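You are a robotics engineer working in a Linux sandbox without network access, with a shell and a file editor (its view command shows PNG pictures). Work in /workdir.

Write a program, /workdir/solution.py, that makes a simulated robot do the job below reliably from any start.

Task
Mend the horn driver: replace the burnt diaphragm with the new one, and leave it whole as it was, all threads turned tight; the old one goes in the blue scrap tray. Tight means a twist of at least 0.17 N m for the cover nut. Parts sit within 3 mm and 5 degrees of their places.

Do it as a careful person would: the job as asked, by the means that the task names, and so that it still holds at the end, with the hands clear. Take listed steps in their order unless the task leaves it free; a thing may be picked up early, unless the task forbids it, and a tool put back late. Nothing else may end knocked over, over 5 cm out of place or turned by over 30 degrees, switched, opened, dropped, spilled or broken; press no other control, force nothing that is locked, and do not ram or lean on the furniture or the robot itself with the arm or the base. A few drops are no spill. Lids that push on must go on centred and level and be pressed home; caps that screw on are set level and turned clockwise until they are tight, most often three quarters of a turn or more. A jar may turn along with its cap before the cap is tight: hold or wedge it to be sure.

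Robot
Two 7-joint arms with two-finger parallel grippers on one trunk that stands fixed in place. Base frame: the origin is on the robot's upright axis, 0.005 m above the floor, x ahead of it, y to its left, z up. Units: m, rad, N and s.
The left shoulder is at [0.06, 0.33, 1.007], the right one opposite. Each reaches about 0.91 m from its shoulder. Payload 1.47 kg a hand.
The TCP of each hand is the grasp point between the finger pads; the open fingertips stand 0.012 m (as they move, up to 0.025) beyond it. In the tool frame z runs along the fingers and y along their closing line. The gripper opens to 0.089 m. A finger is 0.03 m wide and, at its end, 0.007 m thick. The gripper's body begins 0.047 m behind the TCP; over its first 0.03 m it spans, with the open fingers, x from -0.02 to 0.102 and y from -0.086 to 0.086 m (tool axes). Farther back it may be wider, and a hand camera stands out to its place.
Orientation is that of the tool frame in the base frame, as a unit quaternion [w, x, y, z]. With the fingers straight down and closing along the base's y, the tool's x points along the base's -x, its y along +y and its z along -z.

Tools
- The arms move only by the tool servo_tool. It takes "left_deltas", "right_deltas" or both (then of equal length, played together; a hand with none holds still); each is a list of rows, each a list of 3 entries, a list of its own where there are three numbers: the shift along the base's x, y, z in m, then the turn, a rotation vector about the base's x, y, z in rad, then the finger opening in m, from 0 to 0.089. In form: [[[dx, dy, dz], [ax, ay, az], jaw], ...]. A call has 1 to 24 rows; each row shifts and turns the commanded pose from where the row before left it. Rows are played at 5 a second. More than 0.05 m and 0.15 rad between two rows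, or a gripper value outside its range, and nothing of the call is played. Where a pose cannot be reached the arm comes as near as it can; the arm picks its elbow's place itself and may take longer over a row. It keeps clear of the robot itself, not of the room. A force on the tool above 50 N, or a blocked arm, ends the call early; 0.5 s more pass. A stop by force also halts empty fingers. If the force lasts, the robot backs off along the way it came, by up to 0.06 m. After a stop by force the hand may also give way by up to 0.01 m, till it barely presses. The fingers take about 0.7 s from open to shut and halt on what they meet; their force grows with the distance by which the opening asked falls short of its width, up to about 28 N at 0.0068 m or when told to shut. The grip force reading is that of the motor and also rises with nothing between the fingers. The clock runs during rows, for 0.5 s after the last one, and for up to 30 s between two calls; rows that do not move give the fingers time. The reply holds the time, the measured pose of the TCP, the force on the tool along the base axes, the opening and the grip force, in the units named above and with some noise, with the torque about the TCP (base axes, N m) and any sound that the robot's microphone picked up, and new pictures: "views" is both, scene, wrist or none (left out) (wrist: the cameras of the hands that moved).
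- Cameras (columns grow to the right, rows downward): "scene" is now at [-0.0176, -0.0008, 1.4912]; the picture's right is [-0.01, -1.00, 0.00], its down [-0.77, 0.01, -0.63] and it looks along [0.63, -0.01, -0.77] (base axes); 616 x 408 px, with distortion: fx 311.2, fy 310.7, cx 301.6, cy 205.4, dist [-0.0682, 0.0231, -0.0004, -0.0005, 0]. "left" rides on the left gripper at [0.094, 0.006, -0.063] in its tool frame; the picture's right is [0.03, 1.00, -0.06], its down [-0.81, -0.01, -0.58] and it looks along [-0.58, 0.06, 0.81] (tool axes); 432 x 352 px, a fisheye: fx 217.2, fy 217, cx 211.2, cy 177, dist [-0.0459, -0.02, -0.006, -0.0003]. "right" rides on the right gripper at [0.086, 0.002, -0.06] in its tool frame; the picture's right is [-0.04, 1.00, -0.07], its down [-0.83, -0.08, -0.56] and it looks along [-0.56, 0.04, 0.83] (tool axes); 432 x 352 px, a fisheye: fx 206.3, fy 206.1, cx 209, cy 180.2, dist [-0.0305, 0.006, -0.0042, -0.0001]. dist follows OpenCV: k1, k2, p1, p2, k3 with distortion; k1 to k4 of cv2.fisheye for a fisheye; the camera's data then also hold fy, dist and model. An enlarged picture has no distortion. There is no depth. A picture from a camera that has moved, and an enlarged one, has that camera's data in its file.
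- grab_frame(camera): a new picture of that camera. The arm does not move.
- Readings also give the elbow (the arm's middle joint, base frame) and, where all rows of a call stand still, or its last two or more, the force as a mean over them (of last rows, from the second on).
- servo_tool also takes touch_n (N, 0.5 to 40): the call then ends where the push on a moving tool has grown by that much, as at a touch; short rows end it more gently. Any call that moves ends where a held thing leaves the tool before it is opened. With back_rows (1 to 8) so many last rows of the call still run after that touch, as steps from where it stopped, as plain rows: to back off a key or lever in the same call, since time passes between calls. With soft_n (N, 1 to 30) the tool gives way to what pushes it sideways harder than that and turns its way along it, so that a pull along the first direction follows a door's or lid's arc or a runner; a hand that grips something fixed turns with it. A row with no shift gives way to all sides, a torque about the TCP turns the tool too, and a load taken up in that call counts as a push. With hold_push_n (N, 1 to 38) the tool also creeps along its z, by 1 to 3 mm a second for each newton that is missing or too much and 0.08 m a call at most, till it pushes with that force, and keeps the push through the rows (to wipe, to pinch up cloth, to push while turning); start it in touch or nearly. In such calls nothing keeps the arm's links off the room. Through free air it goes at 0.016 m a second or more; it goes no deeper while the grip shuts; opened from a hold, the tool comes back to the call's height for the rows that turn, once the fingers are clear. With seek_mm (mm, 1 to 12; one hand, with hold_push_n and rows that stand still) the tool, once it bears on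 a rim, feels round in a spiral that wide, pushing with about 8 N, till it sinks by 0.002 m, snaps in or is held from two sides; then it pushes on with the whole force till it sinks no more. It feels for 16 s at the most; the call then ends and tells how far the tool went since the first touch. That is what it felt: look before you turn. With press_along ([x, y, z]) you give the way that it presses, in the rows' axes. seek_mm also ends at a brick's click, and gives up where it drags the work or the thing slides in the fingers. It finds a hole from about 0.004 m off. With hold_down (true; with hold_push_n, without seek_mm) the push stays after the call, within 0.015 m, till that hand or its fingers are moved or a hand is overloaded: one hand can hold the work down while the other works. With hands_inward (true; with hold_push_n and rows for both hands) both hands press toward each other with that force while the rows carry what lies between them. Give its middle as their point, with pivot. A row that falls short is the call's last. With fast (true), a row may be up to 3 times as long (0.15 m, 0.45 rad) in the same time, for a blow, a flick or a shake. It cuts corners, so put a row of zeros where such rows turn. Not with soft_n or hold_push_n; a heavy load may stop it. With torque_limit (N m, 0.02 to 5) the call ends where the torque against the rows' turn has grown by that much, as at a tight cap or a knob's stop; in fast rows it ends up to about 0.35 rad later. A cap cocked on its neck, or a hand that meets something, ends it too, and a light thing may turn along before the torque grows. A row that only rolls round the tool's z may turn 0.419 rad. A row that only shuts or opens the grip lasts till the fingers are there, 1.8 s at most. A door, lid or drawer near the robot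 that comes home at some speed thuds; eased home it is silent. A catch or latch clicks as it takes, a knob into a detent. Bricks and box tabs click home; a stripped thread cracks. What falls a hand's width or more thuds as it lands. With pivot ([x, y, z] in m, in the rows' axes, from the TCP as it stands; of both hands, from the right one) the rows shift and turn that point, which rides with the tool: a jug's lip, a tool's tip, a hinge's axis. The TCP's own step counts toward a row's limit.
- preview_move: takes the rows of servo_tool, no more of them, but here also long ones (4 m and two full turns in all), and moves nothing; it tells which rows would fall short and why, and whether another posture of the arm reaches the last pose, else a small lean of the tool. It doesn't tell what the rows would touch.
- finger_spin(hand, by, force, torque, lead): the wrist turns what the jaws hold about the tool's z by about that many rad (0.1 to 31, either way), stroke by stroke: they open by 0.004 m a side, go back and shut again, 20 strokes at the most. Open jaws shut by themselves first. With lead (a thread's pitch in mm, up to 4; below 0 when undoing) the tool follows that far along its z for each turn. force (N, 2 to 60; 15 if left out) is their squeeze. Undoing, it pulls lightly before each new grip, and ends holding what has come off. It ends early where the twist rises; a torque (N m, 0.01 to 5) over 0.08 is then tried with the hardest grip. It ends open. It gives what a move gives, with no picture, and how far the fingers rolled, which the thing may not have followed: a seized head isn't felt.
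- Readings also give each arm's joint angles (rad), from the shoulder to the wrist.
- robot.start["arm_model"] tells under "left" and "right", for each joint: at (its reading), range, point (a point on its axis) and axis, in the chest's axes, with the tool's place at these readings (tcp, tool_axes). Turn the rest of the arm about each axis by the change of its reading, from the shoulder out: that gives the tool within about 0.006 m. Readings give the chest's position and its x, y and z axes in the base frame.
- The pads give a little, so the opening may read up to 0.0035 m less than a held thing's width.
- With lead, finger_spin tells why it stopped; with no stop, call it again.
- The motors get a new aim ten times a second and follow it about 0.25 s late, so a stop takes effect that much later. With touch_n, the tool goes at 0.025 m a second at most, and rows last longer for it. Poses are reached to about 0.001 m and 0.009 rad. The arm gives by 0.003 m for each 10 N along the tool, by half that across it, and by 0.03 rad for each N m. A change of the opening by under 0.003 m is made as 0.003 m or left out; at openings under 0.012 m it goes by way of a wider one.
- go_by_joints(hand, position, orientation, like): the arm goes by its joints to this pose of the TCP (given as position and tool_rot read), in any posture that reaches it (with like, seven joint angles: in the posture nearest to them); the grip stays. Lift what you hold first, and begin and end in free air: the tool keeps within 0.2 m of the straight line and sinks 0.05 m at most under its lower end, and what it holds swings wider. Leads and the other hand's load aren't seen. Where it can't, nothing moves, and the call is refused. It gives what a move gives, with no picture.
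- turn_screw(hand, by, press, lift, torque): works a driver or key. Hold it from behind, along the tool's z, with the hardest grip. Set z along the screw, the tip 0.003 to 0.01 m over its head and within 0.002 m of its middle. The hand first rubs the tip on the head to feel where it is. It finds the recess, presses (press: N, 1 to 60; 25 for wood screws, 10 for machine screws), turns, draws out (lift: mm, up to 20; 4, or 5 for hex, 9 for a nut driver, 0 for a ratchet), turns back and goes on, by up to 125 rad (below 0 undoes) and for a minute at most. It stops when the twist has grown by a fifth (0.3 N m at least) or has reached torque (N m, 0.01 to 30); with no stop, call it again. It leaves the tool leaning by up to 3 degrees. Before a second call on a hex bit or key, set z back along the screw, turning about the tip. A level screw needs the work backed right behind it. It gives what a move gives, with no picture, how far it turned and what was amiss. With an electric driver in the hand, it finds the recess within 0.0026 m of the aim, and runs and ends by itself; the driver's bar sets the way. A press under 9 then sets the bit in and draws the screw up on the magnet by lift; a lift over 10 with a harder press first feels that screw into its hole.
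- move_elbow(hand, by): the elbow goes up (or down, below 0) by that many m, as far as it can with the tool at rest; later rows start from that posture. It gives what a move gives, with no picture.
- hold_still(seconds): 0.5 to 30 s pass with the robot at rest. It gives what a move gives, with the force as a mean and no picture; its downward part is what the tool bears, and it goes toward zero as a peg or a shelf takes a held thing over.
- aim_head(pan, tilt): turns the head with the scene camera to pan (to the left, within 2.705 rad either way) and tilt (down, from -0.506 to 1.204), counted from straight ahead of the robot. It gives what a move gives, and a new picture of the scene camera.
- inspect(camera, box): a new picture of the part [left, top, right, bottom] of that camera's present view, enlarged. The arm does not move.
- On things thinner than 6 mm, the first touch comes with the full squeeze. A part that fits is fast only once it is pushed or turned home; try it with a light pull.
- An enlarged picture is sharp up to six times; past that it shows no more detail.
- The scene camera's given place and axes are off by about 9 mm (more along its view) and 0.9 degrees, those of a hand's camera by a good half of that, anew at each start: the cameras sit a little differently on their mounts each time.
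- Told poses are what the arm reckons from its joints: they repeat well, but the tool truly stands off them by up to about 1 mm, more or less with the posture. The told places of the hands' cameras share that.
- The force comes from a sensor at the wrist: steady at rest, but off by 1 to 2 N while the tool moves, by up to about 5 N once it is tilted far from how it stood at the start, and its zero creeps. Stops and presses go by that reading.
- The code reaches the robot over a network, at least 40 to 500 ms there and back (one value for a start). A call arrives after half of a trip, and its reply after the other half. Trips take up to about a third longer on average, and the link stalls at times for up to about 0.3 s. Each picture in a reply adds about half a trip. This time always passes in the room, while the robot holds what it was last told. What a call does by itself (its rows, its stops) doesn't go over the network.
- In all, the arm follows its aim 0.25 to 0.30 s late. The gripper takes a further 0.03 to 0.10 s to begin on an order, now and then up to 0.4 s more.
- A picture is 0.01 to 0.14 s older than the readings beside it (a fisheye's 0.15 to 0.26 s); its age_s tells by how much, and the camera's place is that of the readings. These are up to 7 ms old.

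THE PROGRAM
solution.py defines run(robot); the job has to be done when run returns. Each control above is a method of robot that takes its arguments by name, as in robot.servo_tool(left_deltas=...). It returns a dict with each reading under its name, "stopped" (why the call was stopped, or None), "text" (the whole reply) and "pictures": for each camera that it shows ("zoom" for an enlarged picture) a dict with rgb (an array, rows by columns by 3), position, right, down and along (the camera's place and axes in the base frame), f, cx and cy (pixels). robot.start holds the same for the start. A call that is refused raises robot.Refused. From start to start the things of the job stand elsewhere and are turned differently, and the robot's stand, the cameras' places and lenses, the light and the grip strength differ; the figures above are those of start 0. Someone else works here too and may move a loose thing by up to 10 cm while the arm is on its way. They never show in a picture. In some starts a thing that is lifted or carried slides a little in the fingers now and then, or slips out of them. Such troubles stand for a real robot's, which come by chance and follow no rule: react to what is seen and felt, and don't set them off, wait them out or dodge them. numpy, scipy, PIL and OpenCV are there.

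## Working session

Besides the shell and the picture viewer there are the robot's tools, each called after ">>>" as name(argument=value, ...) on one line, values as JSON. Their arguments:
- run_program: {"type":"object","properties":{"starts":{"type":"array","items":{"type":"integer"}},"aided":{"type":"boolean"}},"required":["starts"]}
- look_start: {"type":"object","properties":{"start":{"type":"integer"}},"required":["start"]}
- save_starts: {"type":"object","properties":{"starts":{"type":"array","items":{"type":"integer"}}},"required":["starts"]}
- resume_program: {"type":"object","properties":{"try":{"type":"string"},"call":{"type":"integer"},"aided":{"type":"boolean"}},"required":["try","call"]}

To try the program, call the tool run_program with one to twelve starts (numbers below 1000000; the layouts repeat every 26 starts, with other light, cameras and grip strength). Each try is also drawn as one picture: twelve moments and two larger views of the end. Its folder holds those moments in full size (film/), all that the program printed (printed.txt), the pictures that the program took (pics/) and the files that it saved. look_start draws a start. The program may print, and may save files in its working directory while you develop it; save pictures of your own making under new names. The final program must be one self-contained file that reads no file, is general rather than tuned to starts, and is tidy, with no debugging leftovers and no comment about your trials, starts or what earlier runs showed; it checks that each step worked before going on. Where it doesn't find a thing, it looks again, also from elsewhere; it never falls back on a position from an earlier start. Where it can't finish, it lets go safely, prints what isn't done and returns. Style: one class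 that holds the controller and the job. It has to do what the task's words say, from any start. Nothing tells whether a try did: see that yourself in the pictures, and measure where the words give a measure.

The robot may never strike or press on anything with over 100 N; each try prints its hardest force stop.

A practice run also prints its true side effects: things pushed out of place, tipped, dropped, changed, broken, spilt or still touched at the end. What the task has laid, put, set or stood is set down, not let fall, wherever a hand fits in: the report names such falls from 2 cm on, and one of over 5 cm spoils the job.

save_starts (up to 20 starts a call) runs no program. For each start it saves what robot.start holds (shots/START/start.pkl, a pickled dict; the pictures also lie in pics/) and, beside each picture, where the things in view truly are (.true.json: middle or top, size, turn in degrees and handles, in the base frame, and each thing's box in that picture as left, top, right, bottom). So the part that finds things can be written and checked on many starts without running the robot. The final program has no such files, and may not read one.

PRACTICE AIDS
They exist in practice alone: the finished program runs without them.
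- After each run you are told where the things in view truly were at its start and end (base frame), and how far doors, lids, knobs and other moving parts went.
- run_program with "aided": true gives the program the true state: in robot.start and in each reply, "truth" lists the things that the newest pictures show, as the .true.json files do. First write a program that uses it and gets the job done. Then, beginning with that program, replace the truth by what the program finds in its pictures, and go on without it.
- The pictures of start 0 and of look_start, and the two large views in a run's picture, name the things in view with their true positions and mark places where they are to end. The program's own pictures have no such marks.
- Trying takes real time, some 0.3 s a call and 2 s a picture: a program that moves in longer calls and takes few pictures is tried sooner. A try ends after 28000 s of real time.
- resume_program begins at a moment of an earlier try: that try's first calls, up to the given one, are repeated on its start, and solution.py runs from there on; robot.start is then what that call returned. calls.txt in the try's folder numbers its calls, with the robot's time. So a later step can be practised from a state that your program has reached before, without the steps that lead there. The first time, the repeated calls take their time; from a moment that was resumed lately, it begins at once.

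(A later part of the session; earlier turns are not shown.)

```bash
cd /workdir && sed -n 820,1250p core.py; cat dev.py; cat ed.py
```

```text
        else:
            self.reach_for(hand, part, *self.grip_stance(hand, part)[1:])
            self.grasp(hand, part)
        self.note_hold(hand, part, part.pose)
        self.move(hand, hand.position + 0.025 * UP, guard=14)

    def put_down(self, hand, hands=()):
        """Sets what the hand holds on a free place of the bench, where these hands reach it too."""
        part = hand.holding
        for _ in range(3):
            place = self.free_place(part, [hand, self.main, *hands])
            if self.lower_onto_bench(hand, part, place):
                break
            self.map.room = np.minimum(self.map.room, np.linalg.norm(self.map.points - place, axis=-1) - 0.01)
        self.release(hand)
        part.pose[2] = self.bench
        self.sight(hand, part)

    def lower_onto_bench(self, hand, part, place):
        """Lowers a held part till it bears; tells whether that is on the bench, as far as can be seen."""
        _, yaw, lean = self.stance(hand, part, place, part.offset, hand.yaw, leans=(hand.lean,))
        goal = place - self.attitude(yaw, lean).apply(part.offset)
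        self.travel(hand, goal, yaw, lean)
        early = self.play(hand, self.line(hand, goal + 0.012 * UP), touch_n=4.0)
        self.check_hold(hand)
        if not early and self.touch_down(hand, goal[2]) < 0.004:
            return True
        return not self.sight_held(hand) or part.pose[2] - self.radius(part) * self.tilt(part.pose) < self.bench + 0.004

    def lower_onto_seat(self, hand, part, first_touch, home):
        """Lowers a held part till it is no more than home over its seat, feeling round for the way in."""
        seat = self.seat_pose(part)
        if part.threaded:
            yaw = self.stroke_yaws(hand, part, seat)[1]
        elif part is self.cover:
            yaw = self.stance(hand, part, seat[:3], part.offset, seat[3] + part.grip_yaw, 3)[1]
        else:
            yaw = self.stance(hand, part, seat[:3], part.offset, seat[3], 6)[1]
        turned = part.grip_yaw
        self.travel(hand, seat[:3] - self.attitude(yaw).apply(part.offset), yaw)
        clear = (STUD_TOP - part.seat[2]) * self.scale + 0.008
        self.move(hand, seat[:3] - self.attitude(yaw).apply(part.offset) + clear * UP, guard=5, pause=2)
        if not self.sight_held(hand) or self.tilt(part.pose) > 0.07:
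            raise RuntimeError(f'the {part.name} hangs askew in the fingers')
        self.move(hand, yaw=yaw + part.grip_yaw - turned)
        goal = seat[:3] - self.measured(hand)[1].apply(part.offset)
        self.settle(hand, goal + clear * UP)
        self.move(hand, goal + (first_touch + 0.003) * UP, guard=5)
        for aside in np.vstack([np.zeros(3), self.circle(0.001, 6), self.circle(0.002, 8)]):
            self.settle(hand, goal + hand.rotation.apply(aside) + (first_touch + 0.003) * UP)
            gap = self.touch_down(hand, goal[2], 5.0)
            if gap < home:
                return gap
            self.move(hand, np.r_[hand.position[:2], goal[2] + first_touch + 0.003])
        raise RuntimeError(f'the {part.name} does not go onto its seat')

    def slide_driver(self, pose):
        """Slides the driver along the bench by its throat, bearing most of its weight so that it cannot tip."""
        hand = self.main
        for _ in range(3):
            self.check_driver(hand)
            way = np.r_[pose[:2] - self.driver.pose[:2], 0]
            if np.linalg.norm(way) < 0.005:
                return
            offset = (np.interp(self.cover.width, *FINGERTIP) + self.cover.grip) * UP
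            across = np.arctan2(way[0], -way[1])
            self.reach_for(hand, self.cover, self.stance(hand, self.cover, self.cover.pose[:3], offset, across, 2)[1])
            self.grasp(hand, self.cover)
            goal = self.read(hand, 'position') + way
            self.move(hand, hand.position + 0.005 * UP, step=0.001, pause=2)
            self.move(hand, hand.position + way, guard=15, step=0.003, pause=2)
            self.move(hand, np.r_[self.read(hand, 'position')[:2], goal[2]], step=0.001, pause=2)
            self.set_driver(self.driver.pose + np.r_[(way + self.read(hand, 'position') - goal)[:2], 0, 0, 0, 0])
            self.release(hand)
        raise RuntimeError('the driver does not slide')

    # ------------------------------------------------------------------ threads

    def stroke_yaws(self, hand, nut, pose):
        """The two ends of the widest turn that the hand has room for on a nut."""
        yaws = self.bearing(hand, pose) + np.linspace(-ROLL, ROLL, 13)
        tcp = pose[:3] + (np.interp(nut.width, *FINGERTIP) + nut.grip) * UP
        depths = np.array([self.crowding(tcp, yaw, 0.0, nut.width, nut) for yaw in yaws])
        spans = [(first, last) for first in range(13) for last in range(first + 4, 13)]
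        first, last = min(spans, key=lambda span: depths[span[0]:span[1] + 1].max() - 0.001 * (span[1] - span[0]))
        return yaws[first], yaws[last]

    def stroke(self, hand, yaw, level, pull=0.0, **options):
        """Shuts the fingers and turns them to a yaw, following the thread to a level."""
        path = self.line(hand, jaw=0.0) + self.line(hand, np.r_[hand.position[:2], level], yaw, jaw=0.0, turn=0.4175)
        path += [path[-1] + np.r_[pull * UP, 0, 0, 0]] * (3 if pull else 1)
        return self.play(hand, path, **options)

    def regrip(self, hand, nut, yaw, position):
        """Opens the fingers and turns them back round the nut."""
        jaw = nut.width * self.scale + 0.01
        path = self.line(hand, jaw=jaw, lean=0.0) + self.line(hand, position, lean=0.0, jaw=jaw)
        count = int(abs(yaw - hand.yaw) / 0.4175) + 1
        path += [np.r_[position, heading, 0, jaw] for heading in np.linspace(hand.yaw, yaw, count + 1)[1:]]
        stopped = self.play(hand, path + path[-1:] * 2)
        if stopped:
            raise RuntimeError(stopped)

    def unscrew(self, hand, nut):
        """Undoes a nut stroke by stroke, till a light pull lifts it."""
        first, last = self.stroke_yaws(hand, nut, nut.pose)
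        self.reach_for(hand, nut, first)
        position, foot = hand.position.copy(), hand.position[2] - nut.pose[2]
        highest = position[2] - nut.proud + (STUD_TOP - NUT_SEAT - 0.002) * self.scale
        for _ in range(int(75 / (last - first))):
            idle = self.read(hand, 'contact_force')[2]
            position[2] = min(position[2] + LEAD * (last - first), highest)
            stopped = self.stroke(hand, last, position[2], pull=0.0025)
            nut.pose[2] = position[2] - foot
            nut.proud = nut.pose[2] - self.seat_pose(nut)[2]
            if abs(self.read(hand, 'width') - nut.width * self.scale) > 0.004:
                raise RuntimeError(f'the fingers missed {nut.name}')
            if not stopped and idle - self.read(hand, 'contact_force')[2] < 2.4:
                self.move(hand, hand.position + 0.0025 * UP, pause=2)
                if idle - self.read(hand, 'contact_force')[2] < 4.0:
                    nut.pose[2] = self.read(hand, 'position')[2] - foot
                    return
            self.regrip(hand, nut, first, position)
        raise RuntimeError(f'{nut.name} does not come off')

    def screw_down(self, hand, nut):
        """Runs the nut in the fingers down its stud till the twist rises, and tightens it."""
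        last, first = self.stroke_yaws(hand, nut, self.seat_pose(nut))
        lowest = self.seat_pose(nut)[2] + nut.grip + np.interp(nut.width, *FINGERTIP)
        position = hand.position.copy()
        for _ in range(int(75 / (first - last))):
            position[2] = max(position[2] - LEAD * (first - last), lowest)
            stopped = self.stroke(hand, last, position[2], torque_limit=0.12)
            self.regrip(hand, nut, first, position)
            nut.proud = position[2] - lowest
            if stopped and self.tighten(hand):
                return
            if stopped:
                self.regrip(hand, nut, first, position)
        raise RuntimeError(f'{nut.name} does not get tight')

    def tighten(self, hand):
        """Turns on in small steps, over more than one flat of the nut; tells whether the twist got high enough."""
        idle, twists = self.read(hand, 'moment')[2], [0.0]
        self.move(hand, jaw=0.0, pause=2)
        for _ in range(32):
            self.move(hand, yaw=hand.yaw - 0.04)
            twists.append(self.read(hand, 'moment')[2] - idle)
            if np.mean(twists[-2:]) >= TIGHT_AIM:
                break
        return np.convolve(twists, [0.5, 0.5]).max() >= TIGHT

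    # ------------------------------------------------------------------ the job

    def measure_driver(self):
        """Finds the driver, its size and, by touching its throat, the height of the work."""
        self.survey_driver()
        hand = self.main = min(self.hands, key=lambda hand: self.overreach(hand, self.driver.pose[:3]))
        rough = self.cover.pose[:3].copy()
        tops, upward = self.calibrate(hand, [self.cover] + self.nuts)
        centre = tops[1:, :2].mean(0)
        studs = np.mean((tops[1:, :2] - centre) @ [1, 1j] / (np.array(STUDS) @ [1, 1j]))
        level = tops[0, 2] + np.interp(0, *FINGERTIP)
        self.travel(hand, centre, hand.yaw, jaw=0.0, height=level + 0.03 - self.bench)
        if not self.play(hand, self.line(hand, hand.position - 0.055 * UP, step=0.0024), touch_n=3.0):
            raise RuntimeError('the throat was not felt')
        self.move(hand, hand.position + 0.004 * UP, pause=2)
        felt = hand.position[2] - 0.004
        felt += self.touch_down(hand, felt) - level
        hand.fix[:3] += felt * upward
        hand.calibrated, self.scale = True, abs(studs)
        self.bench = tops[0, 2] + felt - POST_TOP * self.scale - self.height(self.cover)
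        for nut, top in zip(self.nuts, tops[1:]):
            nut.proud = top[2] + felt - self.height(nut) - self.bench - NUT_SEAT * self.scale
        self.set_driver(np.r_[centre, self.bench, np.angle(studs), 0, 0])
        self.head.fix[:3] += self.axes(self.head.lens) @ (self.cover.pose[:3] - rough)

    def bring_driver_near(self):
        """Pulls the driver toward the robot if the hand cannot stand upright over every nut."""
        poses = self.around(self.driver.pose, 0.1, 0.002)
        shifts = poses[:, :3] - self.driver.pose[:3]
        short = np.max([self.overreach(self.main, nut.pose[:3] + 0.055 * UP + shifts) for nut in self.nuts], axis=0)
        if short[len(short) // 2] < 0.002:
            return
        crowded = np.maximum(self.radius(self.driver) + 0.01 - np.minimum(self.mapped(self.map.room, poses), self.gap(poses, [])), 0)
        goal = poses[np.argmin(np.linalg.norm(shifts, axis=1) + 50 * np.maximum(short + 0.004, 0) + 5 * crowded)]
        if np.linalg.norm(goal[:2] - self.new.pose[:2]) < self.radius(self.driver) + self.radius(self.new) + 0.02:
            self.pick(self.main, self.new)
            self.put_down(self.main)
        if self.home is None:
            self.home = self.driver.pose
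        self.slide_driver(goal)

    def put_driver_back(self):
        if self.home is not None:
            self.slide_driver(self.home)

    def lay_ready(self, part, hand=None):
        """Gets a part to lie flat on the bench where a hand (the main one unless given) can take it upright."""
        hand = hand or self.main
        if part.lost:
            self.search(part)
        flat = abs(part.pose[2] - self.bench) < 0.003 and self.tilt(part.pose) < 0.1
        if flat and self.overreach(hand, part.pose[:3] + 0.05 * UP) < 0:
            part.pose[[2, 4, 5]] = self.bench, 0, 0
            return
        if part.mounted:
            self.check_driver(self.main)
        taker = min(self.hands, key=lambda other: self.grip_stance(other, part)[0] + 0.07 * (other is not self.main))
        self.prepare_hand(taker, part)
        self.pick(taker, part)
        self.put_down(taker, [hand])

    def prepare_hand(self, hand, part):
        """Calibrates a hand's camera, before its first use, on a part that lies on the bench."""
        if not hand.calibrated:
            part.lost = True
            (top,), upward = self.calibrate(hand, [part])
            hand.fix[:3] += (self.bench + self.height(part) - top[2]) * upward
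            part.pose[:3], part.lost, hand.calibrated = np.r_[top[:2], self.bench], False, True

    def tray_stance(self, hand, offset):
        """The stance for a hand in the tray, with the fingers opening along its length if they can."""
        bearing = self.bearing(hand, self.tray.pose)
        yaw = bearing + self.wrap(self.tray.pose[3] + np.pi / 2 * self.tray.size.argmin() - bearing, np.pi)
        floor = self.tray.pose[:3] + TRAY_FLOOR * UP
        return self.stance(hand, self.old, floor, offset, yaw, leans=np.arange(0, 0.55, 0.05))

    def lay_in_tray(self, hand):
        """Sets the held part on the tray's floor, or just over it where open fingers would jam between the walls."""
        part = hand.holding
        self.sight_tray(hand)
        _, yaw, lean = self.tray_stance(hand, part.offset)
        floor = self.tray.pose[:3] + TRAY_FLOOR * UP
        goal = floor + self.radius(part) * np.sin(lean) * UP - self.attitude(yaw, lean).apply(part.offset)
        self.travel(hand, goal, yaw, lean)
        self.move(hand, goal + 0.03 * UP, guard=5)
        self.move(hand, goal + 0.01 * UP, guard=5, step=0.002)
        if self.crowding(goal, yaw, lean, part.width * self.scale + 0.009, part) < 0.003:
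            self.touch_down(hand, goal[2], 2.5)
        self.release(hand)
        part.pose[2] = floor[2]
        self.sight(hand, part)
        self.sight_tray(hand)

    def scrap(self):
        """Takes the burnt diaphragm to the tray, by way of the other hand if that reaches it better."""
        part = self.old
        if not part.mounted:
            self.survey_bench()
            self.search(part)
            if self.outside_tray(part.pose) < -0.02 and self.tilt(part.pose) < 0.1:
                return
        hand = min(self.hands, key=lambda hand: self.tray_stance(hand, 0.024 * UP)[0] + 0.09 * (hand is not self.main))
        if hand is self.main and part.mounted:
            self.check_driver(hand)
        else:
            self.lay_ready(part, hand)
            self.prepare_hand(hand, part)
        self.pick(hand, part)
        self.lay_in_tray(hand)
        if self.outside_tray(part.pose) > -0.02:
            raise RuntimeError('the burnt diaphragm is not in the tray')

    def check_scrapped(self):
        self.survey_bench()
        floor = self.tray.pose + np.r_[TRAY_FLOOR * UP, 0, 0, 0]
        picture = self.zoom(self.head, floor[:3], 0.08)
        if self.spot([picture], self.old, self.around(floor, 0.03, 0.002), slack=0.002) is None:
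            self.scrap()

    def mount(self, part, first_touch):
        """Puts a part on its seat, where it may first touch that far over it, and checks that it sits."""
        hand = self.main
        self.lay_ready(part)
        self.check_driver(hand)
        self.pick(hand, part)
        self.lower_onto_seat(hand, part, first_touch * self.scale, 0.0016)
        self.release(hand)
        self.check_seated(hand, part)

    def check_seated(self, hand, part):
        seat = self.seat_pose(part)
        picture = self.zoom(hand, seat[:3], self.radius(part) + 0.01)
        pose = self.spot([picture], part, self.around(seat, 0.01, 0.001), (0, 1, 4, 5))
        if pose is not None and self.tilt(pose) < 0.05:
            part.mounted, part.proud = True, 0.0
            self.check_driver(hand)
            if np.linalg.norm(pose[:2] - part.pose[:2]) < 0.0025:
                return
        part.pose, part.mounted, part.lost = seat, False, True
        raise RuntimeError(f'the {part.name} does not sit right')

    def fasten(self, nut):
        """Puts a nut on its stud and turns it tight."""
        hand = self.main
        if nut.mounted:
            self.check_driver(hand)
            self.reach_for(hand, nut, self.stroke_yaws(hand, nut, self.seat_pose(nut))[1])
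        else:
            self.lay_ready(nut)
            self.check_driver(hand)
            self.pick(hand, nut)
            stud = (STUD_TOP - NUT_SEAT) * self.scale
            nut.proud = self.lower_onto_seat(hand, nut, stud, stud - 0.0035)
            nut.mounted, hand.holding = True, None
        self.screw_down(hand, nut)
        self.release(hand)
        seat = self.seat_pose(nut)
        picture = self.zoom(hand, seat[:3], self.radius(nut) + 0.012)
        pose = self.spot([picture], nut, self.around(seat, 0.003, 0.001, np.arange(0, 0.012, 0.002)), (0, 1, 2))
        if pose is None:
            nut.mounted, nut.lost = False, True
            raise RuntimeError(f'{nut.name} is not on its stud')
        nut.pose, nut.proud = pose, pose[2] - seat[2]
        if nut.proud > 0.002:
            self.lay_ready(nut)
            raise RuntimeError(f'{nut.name} jammed clear of the cover')

    def make_safe(self):
        """After a setback: sets down what is held, opens the fingers and lifts the hands."""
        for hand in self.hands:
            if hand.holding:
                self.move(hand, hand.position + 0.02 * UP)
                self.put_down(hand)
            elif not hand.resting:
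                self.release(hand)

    def attempt(self, name, step, tries=6):
        for attempt in range(tries):
            try:
                if attempt:
                    self.make_safe()
                step()
                return True
            except (RuntimeError, self.robot.Refused) as setback:
                print(f'{name}: {setback}')
        return False

    def plan(self):
        return [
            *[(f'move the {hand.name} arm aside', partial(self.fold, hand)) for hand in self.hands[::-1]],
            ('find the driver', self.measure_driver),
            ('find the tray and the new diaphragm', self.survey_bench),
            ('bring the driver within reach', self.bring_driver_near),
            *[(f'take off {part.name}', partial(self.lay_ready, part))
              for part in [*self.nuts, self.cover, self.ring]],
            ('scrap the burnt diaphragm', self.scrap),
            ('fit the new diaphragm', partial(self.mount, self.new, 0.003)),
            ('fit the spacer ring', partial(self.mount, self.ring, 0.004)),
            ('fit the cover', partial(self.mount, self.cover, STUD_TOP - POST_TOP)),
            *[(f'tighten {nut.name}', partial(self.fasten, nut)) for nut in self.nuts],
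            ('put the driver back in its place', self.put_driver_back),
            ('see that the burnt diaphragm is still in the tray', self.check_scrapped),
        ]

    def run(self):
        steps = self.plan()
        while steps and self.attempt(*steps[0]):
            steps.pop(0)
        if steps:
            self.attempt('let go', self.make_safe, 2)
        for hand in self.hands:
            self.attempt('clear the hands', partial(self.rest, hand), 2)
        print('Not done: ' + ', '.join(name for name, _ in steps) if steps else 'The horn driver is mended.')


def run(robot):
    HornMender(robot).run()


import sys, pickle, traceback, time
np.set_printoptions(precision=4, suppress=True, linewidth=200)
STOP_AFTER = None
class Dev(HornMender):
    def __init__(s, robot):
        s.ncall = 0; s.nfit = 0; s.depth = 0; s.truth = robot.start.get('truth') or []
        super().__init__(robot)
    def log(s, *a): print('%4d %6.1f' % (s.ncall, s.state.get('clock', 0)), ' ' * s.depth, *a)
    def call(s, tool, **k):
        o = super().call(tool, **k); s.ncall += 1
        if o.get('truth'): s.truth = o['truth']
        if tool == 'servo_tool':
            h = 'left' if 'left_deltas' in k else 'right'
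            s.log('.', h[0], len(k[h + '_deltas']), {a: b for a, b in k.items() if 'deltas' not in a}, o[h + '_position'], 'F', o[h + '_contact_force'], 'M', o[h + '_moment'], 'w', o[h + '_width'], o[h + '_gripper_force'], 'q', o[h + '_joint angles'], (o['stopped'] or '')[:70])
            extra = [l for l in o['text'].split('\n') if l and not l.startswith(('left', 'right', 'chest', 'head', 'clock', 'stopped'))]
            if extra: s.log('NOTE', extra)
        return o
    def fit(s, pictures, tubes, poses, free=(0, 1), slack=0.0007):
        pose, score = super().fit(pictures, tubes, poses, free, slack); s.nfit += 1
        who = [f.name for f in traceback.extract_stack()[:-1] if f.name not in ('spot', 'wrapped', '<lambda>')][-1]
        part = next((p.name for p in s.parts if p.tubes is tubes), 'magnet')
        key = {'nut': 'cover nut', 'cov': 'throat cover', 'spa': 'ring', 'bur': 'burnt', 'new': 'new dia', 'mag': 'magnet'}[part[:3]]
        T = [t for t in s.truth if key in t['name'] and 'centre' in t]; err = ''
        if T:
            t = min(T, key=lambda t: np.linalg.norm(pose[:2] - t['centre'][:2]))
            err = 'err %s tilt %s' % (((pose[:3] - np.r_[t['centre'][:2], t['foot_top_z'][0]]) * 1000).round(1), t['tilt'])
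        s.log('fit#%d' % s.nfit, who, part, free, pose, 'score %.2f' % score, err)
        pics = [{k: v for k, v in p.items() if k not in ('raw', 'tints')} for p in pictures]
        for p in pics: p['rgb'] = cv2.imencode('.png', p['rgb'])[1]
        white = (s.tints(pictures[-1]['rgb']) - pictures[-1]['tints'])[0, 0]
        pickle.dump(dict(pics=pics, tubes=tubes, pose=pose, guess=poses.mean(0), scale=s.scale, score=score, who=who, part=part, free=free, truth=s.truth, white=white, call=s.ncall), open('f%03d.pkl' % s.nfit, 'wb'))
        return pose, score
    def attempt(s, name, step, tries=6):
        s.log('=====', name)
        st = {k: v for k, v in s.__dict__.items() if k != 'robot'}
        pickle.dump(st, open('s%04d.pkl' % s.ncall, 'wb'))
        if STOP_AFTER and name.startswith(STOP_AFTER): return False
        return super().attempt(name, step, tries)
def _wrap(name):
    f = getattr(Dev, name)
    def wrapped(s, *a, **k):
        show = lambda v: getattr(v, 'name', None) or (np.round(v, 4) if isinstance(v, (float, np.ndarray)) else '' if isinstance(v, (dict, list)) else v)
        s.log('>', name, *map(show, a)); s.depth += 1
        try: r = f(s, *a, **k)
        except Exception as e:
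            if not getattr(e, 'told', 0): s.log('SETBACK', name, repr(e)); e.told = 1
            raise
        finally: s.depth -= 1
        if r is not None and not isinstance(r, dict): s.log('<', name, str(r).replace('\n', ' ').replace('np.float64', ''))
        return r
    setattr(Dev, name, wrapped)
for _n in 'touch_down stance free_place spot_tray calibrate check_driver examine search sight_held pick put_down lower_onto_seat slide_driver lay_in_tray stroke_yaws tighten make_safe'.split(): _wrap(_n)
def run(robot):
    out = sys.stdout; sys.stdout = open('log.txt', 'w', buffering=1)
    try: Dev(robot).run()
    except Exception: traceback.print_exc(file=sys.stdout)
    sys.stdout = out
    L = open('log.txt').read().split('\n')
    print('\n'.join([l[:150] for l in L if 'SETBACK' in l][:6] + [l[:200] for l in L[-2:]]))
def edit(*pairs, file='core.py'):
    s=open(file).read()
    for a,b in zip(pairs[::2],pairs[1::2]):
        assert s.count(a)==1,(s.count(a),a)
        s=s.replace(a,b)
    open(file,'w').write(s)
def method(name, text, file='core.py'):
    import re
    s=open(file).read()
    m=re.search(r'(    @staticmethod\n)?    def %s\(.*?\n(?=\n    (def |@|# --)|\n\ndef )'%name,s,re.S); assert m,name
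    s=s[:m.start()]+text.lstrip('\n')+s[m.end()+(0 if text else 1):]
    open(file,'w').write(s)
```

```bash
cd /workdir && ls runs | tail -20; cat lg.sh; grep -n "slide_driver\|=====" runs/016_start10/log.txt | cut -c1-150
```

```text
011_start38
011_start4
011_start5
011_start7
012_start10
012_start3
013_start0
013_start1
013_start10
013_start11
013_start3
013_start4
014_start0
015_start0
016_start1
016_start10
016_start11
016_start12
016_start3
016_start4
#!/bin/bash
# lg.sh run_start from to [width]
awk -v a=$2 -v b=$3 '$1>=a && $1<=b' runs/${1/_/_start}/log.txt | sed 's/ q \[[^]]*\]//; s/  */ /g; s/, /,/g; s/stopped in row//; s/(\(left\|right\) hand)//' | grep -v '> stance' | cut -c1-${4:-150}
1:   0    0.0  ===== move the right arm aside
2:   1    4.4  ===== move the left arm aside
3:   2    9.0  ===== find the driver
39:  23   45.3  ===== find the tray and the new diaphragm
45:  29   53.5  ===== bring the driver within reach
46:  29   53.5  > slide_driver [ 0.6427  0.0494  0.754  -0.1014  0.      0.    ]
103:  77  139.3   SETBACK slide_driver RuntimeError('the driver does not slide')
108:  79  142.1  ===== take off nut 1
149: 104  211.4  ===== take off nut 2
195: 134  296.9  ===== take off nut 3
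242: 165  391.4  ===== take off cover
276: 182  422.6  ===== take off spacer ring
309: 199  455.2  ===== scrap the burnt diaphragm
395: 256  555.7  ===== fit the new diaphragm
470: 304  641.6  ===== fit the spacer ring
509: 328  678.4  ===== fit the cover
554: 355  719.7  ===== tighten nut 1
623: 406  827.0  ===== tighten nut 2
691: 457  928.0  ===== tighten nut 3
774: 520 1045.6  ===== put the driver back in its place
775: 520 1045.6  > slide_driver [ 0.7107  0.0574  0.754  -0.1014  0.      0.    ]
790: 531 1061.8   SETBACK slide_driver RuntimeError("stopped in row 5 (left hand): the force on the tool changed by as much as was asked; the commande
795: 533 1065.0  > slide_driver [ 0.7107  0.0574  0.754  -0.1014  0.      0.    ]
813: 547 1084.6   SETBACK slide_driver RuntimeError("stopped in row 5 (left hand): the force on the tool changed by as much as was asked; the commande
818: 549 1087.4  > slide_driver [ 0.7107  0.0574  0.754  -0.1014  0.      0.    ]
835: 562 1105.9   SETBACK slide_driver RuntimeError("stopped in row 5 (left hand): the force on the tool changed by as much as was asked; the commande
840: 564 1108.7  > slide_driver [ 0.7107  0.0574  0.754  -0.1014  0.      0.    ]
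857: 577 1127.2   SETBACK slide_driver RuntimeError("stopped in row 5 (left hand): the force on the tool changed by as much as was asked; the commande
862: 579 1130.4  > slide_driver [ 0.7107  0.0574  0.754  -0.1014  0.      0.    ]
879: 592 1149.4   SETBACK slide_driver RuntimeError("stopped in row 5 (left hand): the force on the tool changed by as much as was asked; the commande
884: 594 1152.6  > slide_driver [ 0.7107  0.0574  0.754  -0.1014  0.      0.    ]
901: 607 1171.1   SETBACK slide_driver RuntimeError("stopped in row 5 (left hand): the force on the tool changed by as much as was asked; the commande
903: 607 1171.1  ===== let go
907: 609 1174.3  ===== clear the hands
910: 612 1179.5  ===== clear the hands
```

```bash
cd /workdir && ./lg.sh 016_10 29 79 170; ./lg.sh 016_10 520 547 170
```

```text
 29 53.5 ===== bring the driver within reach
 29 53.5 > slide_driver [ 0.6427 0.0494 0.754 -0.1014 0. 0. ]
 29 53.5 > check_driver left
 31 60.4 . l 7 {} [0.691,0.0356,0.9134] F [0.3,0.2,0.4] M [-0.04,0.05,0.0] w 0.0887 0.1 
 32 60.4 fit#24 check_driver magnet (0,1,3) [ 0.7106 0.0572 0.754 -0.1016 0. 0. ] score 0.89 err [-0.4 -0.8 0. ] tilt 0
 32 60.4 < stance ((0.17896473302645405),(-1.4561863996748523),0.0)
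 33 66.6 . l 24 {} [0.7046,0.0578,0.8938] F [0.2,0.1,0.4] M [-0.02,0.03,0.0] w 0.0447 0.1 
 34 67.7 . l 2 {} [0.7047,0.0583,0.8937] F [0.3,0.4,0.3] M [-0.05,0.04,0.01] w 0.0447 0.1 
 35 69.7 . l 3 {'touch_n': 6} [0.7101,0.0565,0.8714] F [-0.1,0.1,-0.1] M [-0.01,-0.02,0.0] w 0.0447 0.1 
 36 69.7 fit#25 sight cover (0,1) [ 0.7108 0.0572 0.814 -0.1016 0. 0. ] score 0.68 err [-0.2 -0.8 1. ] tilt 0
 37 71.4 . l 3 {} [0.7101,0.0565,0.8716] F [0.0,0.2,-0.1] M [-0.02,-0.01,0.0] w 0.0447 0.1 
 38 72.7 . l 3 {} [0.7101,0.0566,0.8716] F [0.1,0.4,0.0] M [-0.05,0.01,0.0] w 0.0447 0.0 
 39 74.0 . l 3 {} [0.7113,0.0565,0.8715] F [-0.3,0.1,0.0] M [-0.01,-0.04,0.0] w 0.0447 0.1 
 40 75.2 . l 3 {} [0.7101,0.0576,0.8713] F [0.2,0.3,0.0] M [-0.04,0.03,0.0] w 0.0447 0.0 
 41 76.5 . l 3 {} [0.7101,0.0575,0.8713] F [0.1,0.5,-0.2] M [-0.06,0.02,0.0] w 0.0447 0.0 
 42 79.2 . l 10 {'touch_n': 6} [0.711,0.0566,0.8478] F [0.2,0.2,0.0] M [-0.03,0.03,0.02] w 0.0447 0.1 
 43 80.7 . l 3 {} [0.7108,0.0566,0.8479] F [-1.5,1.5,1.1] M [-0.15,0.18,-0.01] w 0.0331 28.0 
 44 83.0 . l 8 {} [0.7107,0.0565,0.8482] F [-0.2,-0.1,-11.3] M [0.01,-0.09,-0.01] w 0.0331 28.1 
 45 88.5 . l 24 {'touch_n': 15} [0.6485,0.0533,0.8515] F [8.5,1.4,-10.6] M [-0.03,-0.02,-0.01] w 0.0328 28.3 
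 46 89.4 . l 1 {'touch_n': 15} [0.6485,0.0533,0.8515] F [8.1,1.8,-10.4] M [-0.09,-0.05,-0.01] w 0.0328 27.8 
 47 92.2 . l 11 {} [0.6488,0.0533,0.8509] F [-3.5,2.9,0.1] M [0.0,0.17,0.03] w 0.0328 27.5 
 48 94.0 . l 2 {} [0.6488,0.0532,0.851] F [0.4,0.4,0.0] M [-0.06,0.06,0.01] w 0.0423 0.0 
 49 95.5 . l 4 {} [0.6486,0.0533,0.8778] F [0.2,0.3,-0.1] M [-0.03,0.02,0.0] w 0.0423 0.0 
 49 95.5 > check_driver left
 50 96.4 . l 1 {} [0.6478,0.0532,0.8933] F [0.1,0.3,-0.6] M [-0.02,0.02,0.01] w 0.0423 0.1 
 51 97.7 . l 3 {} [0.6455,0.0836,0.9132] F [0.2,0.5,-0.3] M [-0.09,0.04,0.01] w 0.0887 0.0 
 52 97.7 fit#26 check_driver magnet (0,1,3) [ 0.6491 0.054 0.754 -0.0304 0. 0. ] score 0.85 err [-0.9 -1. 0. ] tilt 0
 52 97.7 < stance ((0.00025555397667712323),(-0.9437597409625735),0.0)
 53 100.1 . l 6 {} [0.6493,0.0541,0.8939] F [0.1,0.4,0.1] M [-0.05,0.02,0.01] w 0.0452 0.1 
 54 102.1 . l 3 {'touch_n': 6} [0.6494,0.0536,0.8706] F [0.1,0.2,0.0] M [-0.03,0.01,0.01] w 0.0452 0.0 
 55 102.1 fit#27 sight cover (0,1) [ 0.6489 0.0541 0.814 -0.0304 0. 0. ] score 0.67 err [-0.1 -0.9 1. ] tilt 0
 56 103.8 . l 3 {} [0.6494,0.0535,0.8708] F [0.1,0.4,0.2] M [-0.05,0.01,0.01] w 0.0452 0.2 
 57 106.5 . l 10 {'touch_n': 6} [0.6497,0.0542,0.8478] F [0.1,0.2,0.1] M [-0.01,0.01,0.0] w 0.0452 0.0 
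 58 107.9 . l 3 {} [0.6492,0.0539,0.8479] F [0.3,0.0,-0.2] M [-0.03,0.08,-0.06] w 0.0319 28.0 
 59 110.2 . l 8 {} [0.6491,0.054,0.848] F [3.3,-1.6,-8.7] M [-0.04,-0.09,-0.06] w 0.0319 27.8 
 60 111.9 . l 5 {'touch_n': 15} [0.6478,0.0546,0.8485] F [10.6,2.0,-9.4] M [-0.1,-0.07,-0.04] w 0.0316 27.5 
 61 114.8 . l 11 {} [0.6481,0.0548,0.8481] F [0.4,0.7,-0.1] M [-0.11,0.12,0.2] w 0.0316 28.1 
 62 116.1 . l 2 {} [0.6481,0.0548,0.8481] F [0.5,0.0,-0.2] M [0.01,0.07,-0.01] w 0.0403 0.1 
 63 117.6 . l 4 {} [0.6479,0.0541,0.8779] F [0.6,0.2,-0.7] M [-0.02,0.1,-0.02] w 0.0403 0.1 
 63 117.6 > check_driver left
 64 118.4 . l 1 {} [0.648,0.0547,0.8933] F [0.1,0.1,-0.2] M [-0.01,0.01,0.0] w 0.0403 0.1 
 65 119.7 . l 3 {} [0.6301,0.0792,0.9134] F [0.2,-0.2,-0.1] M [0.03,0.03,0.01] w 0.0887 0.1 
 66 119.7 fit#28 check_driver magnet (0,1,3) [ 0.648 0.055 0.754 -0.0108 0. 0. ] score 0.85 err [-1. 0. 0.] tilt 0
 66 119.7 < stance ((9.992004330213074e-05),(-0.7535505918465977),0.0)
 67 121.8 . l 4 {} [0.6481,0.0546,0.8938] F [0.0,0.1,-0.1] M [-0.01,0.0,0.01] w 0.0452 0.0 
 68 123.8 . l 3 {'touch_n': 6} [0.6481,0.055,0.871] F [0.2,0.1,0.1] M [0.0,0.02,0.0] w 0.0452 0.1 
 69 123.8 fit#29 sight cover (0,1) [ 0.6479 0.0546 0.814 -0.0108 0. 0. ] score 0.64 err [-0.1 -0.4 1. ] tilt 0
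 70 125.5 . l 3 {} [0.6482,0.0549,0.8711] F [0.1,0.3,-0.1] M [-0.03,0.01,0.0] w 0.0452 0.1 
 71 128.2 . l 10 {'touch_n': 6} [0.6482,0.0549,0.8475] F [0.2,0.0,-0.1] M [-0.01,0.03,0.0] w 0.0452 0.1 
 72 129.7 . l 3 {} [0.6481,0.0548,0.8477] F [0.3,-0.6,-0.2] M [0.04,0.05,-0.03] w 0.0328 28.3 
 73 131.9 . l 8 {} [0.648,0.0547,0.8479] F [3.0,-1.7,-8.9] M [-0.03,-0.13,0.02] w 0.0328 28.3 
 74 133.7 . l 5 {'touch_n': 15} [0.6474,0.0548,0.848] F [9.2,3.0,-9.4] M [-0.11,-0.12,-0.03] w 0.0328 27.4 
 75 136.5 . l 11 {} [0.6476,0.0549,0.8476] F [0.4,0.7,-0.4] M [-0.04,0.09,0.14] w 0.0328 28.0 
 76 137.8 . l 2 {} [0.6476,0.0549,0.8475] F [0.2,0.4,-0.4] M [-0.06,0.02,0.0] w 0.0415 0.0 
 77 139.3 . l 4 {} [0.6475,0.0542,0.8781] F [0.0,-0.1,-0.2] M [0.01,-0.01,-0.01] w 0.0415 0.0 
 77 139.3 SETBACK slide_driver RuntimeError('the driver does not slide')
 77 139.3 > make_safe
 78 140.6 . l 2 {} [0.6474,0.0543,0.8779] F [0.1,0.1,-0.2] M [-0.02,0.0,-0.01] w 0.0505 0.2 
 79 142.1 . l 4 {} [0.6475,0.0547,0.9077] F [0.1,0.1,-0.1] M [-0.02,0.0,0.0] w 0.0505 0.0 
 79 142.1 ===== take off nut 1
 79 142.1 > check_driver left
 520 1045.6 fit#92 fasten nut 3 (0,1,2) [0.6212 0.0096 0.8186 0.0107 0. 0. ] score 0.95 err [-0.8 -1.4 -0.4] tilt 0
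 520 1045.6 ===== put the driver back in its place
 520 1045.6 > slide_driver [ 0.7107 0.0574 0.754 -0.1014 0. 0. ]
 520 1045.6 > check_driver left
 521 1046.7 . l 1 {} [0.6213,0.0111,0.8939] F [-0.2,0.5,-0.6] M [-0.06,-0.03,0.02] w 0.0287 0.0 
 522 1048.0 . l 3 {} [0.643,0.0252,0.9133] F [-0.1,0.6,-0.5] M [-0.07,0.0,0.01] w 0.0887 0.1 
 523 1048.0 fit#93 check_driver magnet (0,1,3) [0.6471 0.0547 0.754 0.0053 0. 0. ] score 0.85 err [-0.9 -1.3 0. ] tilt 0
 523 1048.0 < stance ((0.004208570680000247),(1.6129969694697444),0.0)
 524 1050.1 . l 4 {} [0.6465,0.0549,0.8943] F [-0.1,0.4,-0.3] M [-0.05,0.0,0.02] w 0.0452 0.0 
 525 1052.1 . l 3 {'touch_n': 6} [0.6473,0.0543,0.8717] F [0.3,0.4,-0.4] M [-0.05,0.06,0.02] w 0.0452 0.1 
 526 1052.1 fit#94 sight cover (0,1) [0.6481 0.0552 0.814 0.0053 0. 0. ] score 0.63 err [0.1 0.2 1. ] tilt 0
 527 1053.7 . l 3 {} [0.6473,0.0543,0.8718] F [-0.1,0.4,-0.5] M [-0.05,0.0,0.02] w 0.0452 0.1 
 528 1056.3 . l 10 {'touch_n': 6} [0.647,0.0543,0.8478] F [0.0,0.5,-0.2] M [-0.07,0.02,0.01] w 0.0452 0.0 
 529 1057.8 . l 3 {} [0.6482,0.0545,0.8478] F [2.3,0.6,0.2] M [-0.13,0.17,-0.23] w 0.0319 28.3 
 530 1060.1 . l 8 {} [0.6482,0.0546,0.8478] F [7.2,-1.3,-7.1] M [-0.16,0.09,-0.2] w 0.0319 27.6 
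 531 1061.8 . l 24 {'touch_n': 15} [0.6514,0.0523,0.8481] F [5.2,-1.7,-0.2] M [-0.04,0.05,0.03] w 0.0316 27.9  5 : the force on the tool changed by as much
 531 1061.8 SETBACK slide_driver RuntimeError(" 5 : the force on the tool changed by as much as was asked; the commanded pose now lies on the row's line,as far along as t
 531 1061.8 > make_safe
 532 1063.5 . l 2 {} [0.6514,0.0523,0.8481] F [-0.2,0.8,-0.5] M [-0.11,-0.02,0.02] w 0.0403 0.2 
 533 1065.0 . l 4 {} [0.6493,0.053,0.8777] F [0.2,0.4,-0.4] M [-0.05,0.04,0.01] w 0.0403 0.0 
 533 1065.0 > slide_driver [ 0.7107 0.0574 0.754 -0.1014 0. 0. ]
 533 1065.0 > check_driver left
 534 1065.9 . l 1 {} [0.6489,0.0534,0.8885] F [0.2,0.3,-0.3] M [-0.04,0.03,0.02] w 0.0403 0.0 
 535 1067.2 . l 3 {} [0.6448,0.0229,0.9088] F [-0.1,0.4,0.1] M [-0.06,0.0,0.01] w 0.0887 0.0 
 536 1067.2 fit#95 check_driver magnet (0,1,3) [0.6504 0.0536 0.754 0.0374 0. 0. ] score 0.87 err [-0.6 -0.4 0. ] tilt 0
 536 1067.2 < stance ((0.004290561483598143),(1.6334915650750235),0.0)
 537 1069.0 . l 3 {} [0.6482,0.0519,0.8892] F [-0.1,0.3,-0.5] M [-0.03,0.0,0.02] w 0.0452 0.0 
 538 1071.0 . l 3 {'touch_n': 6} [0.6488,0.0517,0.8666] F [-0.1,0.5,-0.3] M [-0.06,-0.01,0.03] w 0.0452 0.1 
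 539 1071.0 fit#96 sight cover (0,1) [0.6511 0.0534 0.814 0.0374 0. 0. ] score 0.63 err [ 0.1 -0.6 1. ] tilt 0
 540 1072.7 . l 3 {} [0.6488,0.0518,0.8667] F [0.1,0.2,-0.5] M [-0.02,0.02,0.03] w 0.0452 0.1 
 541 1074.0 . l 3 {} [0.6498,0.0529,0.8695] F [-0.1,0.1,-0.3] M [0.01,-0.02,0.02] w 0.0452 0.0 
 542 1075.3 . l 3 {} [0.6505,0.0531,0.8704] F [-0.2,0.7,-0.4] M [-0.09,-0.01,0.01] w 0.0452 0.0 
 543 1076.6 . l 3 {} [0.6503,0.0537,0.8718] F [-0.1,0.2,-0.6] M [-0.01,0.0,0.01] w 0.0452 0.0 
 544 1079.2 . l 10 {'touch_n': 6} [0.6498,0.0535,0.8483] F [0.1,0.2,-0.2] M [-0.03,0.02,0.02] w 0.0452 0.1 
 545 1080.7 . l 3 {} [0.6512,0.0538,0.8487] F [2.4,0.1,-0.4] M [-0.07,-0.05,-0.02] w 0.0316 28.3 
 546 1083.0 . l 8 {} [0.6512,0.0539,0.8487] F [6.6,-1.4,-6.3] M [-0.15,0.0,-0.07] w 0.0316 27.7 
 547 1084.6 . l 23 {'touch_n': 15} [0.6516,0.0529,0.8488] F [-1.9,0.6,0.4] M [-0.04,0.02,-0.05] w 0.0316 27.6  5 : the force on the tool changed by as much
 547 1084.6 SETBACK slide_driver RuntimeError(" 5 : the force on the tool changed by as much as was asked; the commanded pose now lies on the row's line,as far along as t
 547 1084.6 > make_safe
```

```bash
cd /workdir && grep -n "slide_driver" runs/016_start1/log.txt | cut -c1-130; cat exp1.py
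```

```text
46:  29   63.6  > slide_driver [ 0.7037  0.3416  0.7524 -0.0271  0.      0.    ]
730: 502 1234.3  > slide_driver [ 0.7177  0.3416  0.7524 -0.0271  0.      0.    ]
747: 515 1258.5   SETBACK slide_driver RuntimeError("stopped in row 5 (left hand): the force on the tool changed by as much as was
752: 517 1261.9  > slide_driver [ 0.7177  0.3416  0.7524 -0.0271  0.      0.    ]
808: 563 1350.1   SETBACK slide_driver RuntimeError('the driver does not slide')
813: 565 1353.5  > slide_driver [ 0.7177  0.3416  0.7524 -0.0271  0.      0.    ]
868: 610 1437.4   SETBACK slide_driver RuntimeError("stopped in row 5 (left hand): the force on the tool changed by as much as was
873: 612 1441.3  > slide_driver [ 0.7177  0.3416  0.7524 -0.0271  0.      0.    ]
927: 656 1527.2   SETBACK slide_driver RuntimeError('the driver does not slide')
932: 658 1530.8  > slide_driver [ 0.7177  0.3416  0.7524 -0.0271  0.      0.    ]
983: 699 1611.6   SETBACK slide_driver RuntimeError('the driver does not slide')
988: 701 1615.1  > slide_driver [ 0.7177  0.3416  0.7524 -0.0271  0.      0.    ]
1040: 743 1696.5   SETBACK slide_driver RuntimeError('the driver does not slide')

import pickle
def run(robot):
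    s = object.__new__(HornMender); s.__dict__.update(pickle.load(open('/workdir/runs/013_start0/s0400.pkl', 'rb'))); s.robot = robot
    s.state.update(robot.start); h = s.main; s.follow_readings(h); h.lean = 0.0; h.jaw = 0.0308
    nut = s.nuts[2]; pos = h.position.copy(); y0 = h.yaw - 1.0
    def show(tag=''):
        M = s.read(h, 'moment')[2]; w = s.read(h, 'width'); x = s.measured(h)[1].apply([1, 0, 0])
        T = s.call('grab_frame', camera='left')['truth']
        t = min([t for t in T if t['name'] == 'cover nut'], key=lambda t: np.linalg.norm(t['centre'][:2] - pos[:2]))
        print('%s h%.0f n%.0f M%.2f w%.1f |' % (tag, np.degrees(s.wrap(np.arctan2(x[1], x[0]) - y0)), t['yaw'], M, w * 1000), end='')
    for d, n in ((-1, 14), (-1, 14), (1, 18), (-1, 20)):
        s.regrip(h, nut, y0, pos); show('\nopen'); s.move(h, jaw=0.0, pause=2); show('shut')
        for k in range(n):
            s.move(h, yaw=h.yaw + d * 0.05, pause=0); show()
    s.regrip(h, nut, y0, pos); show('\nopen')
```

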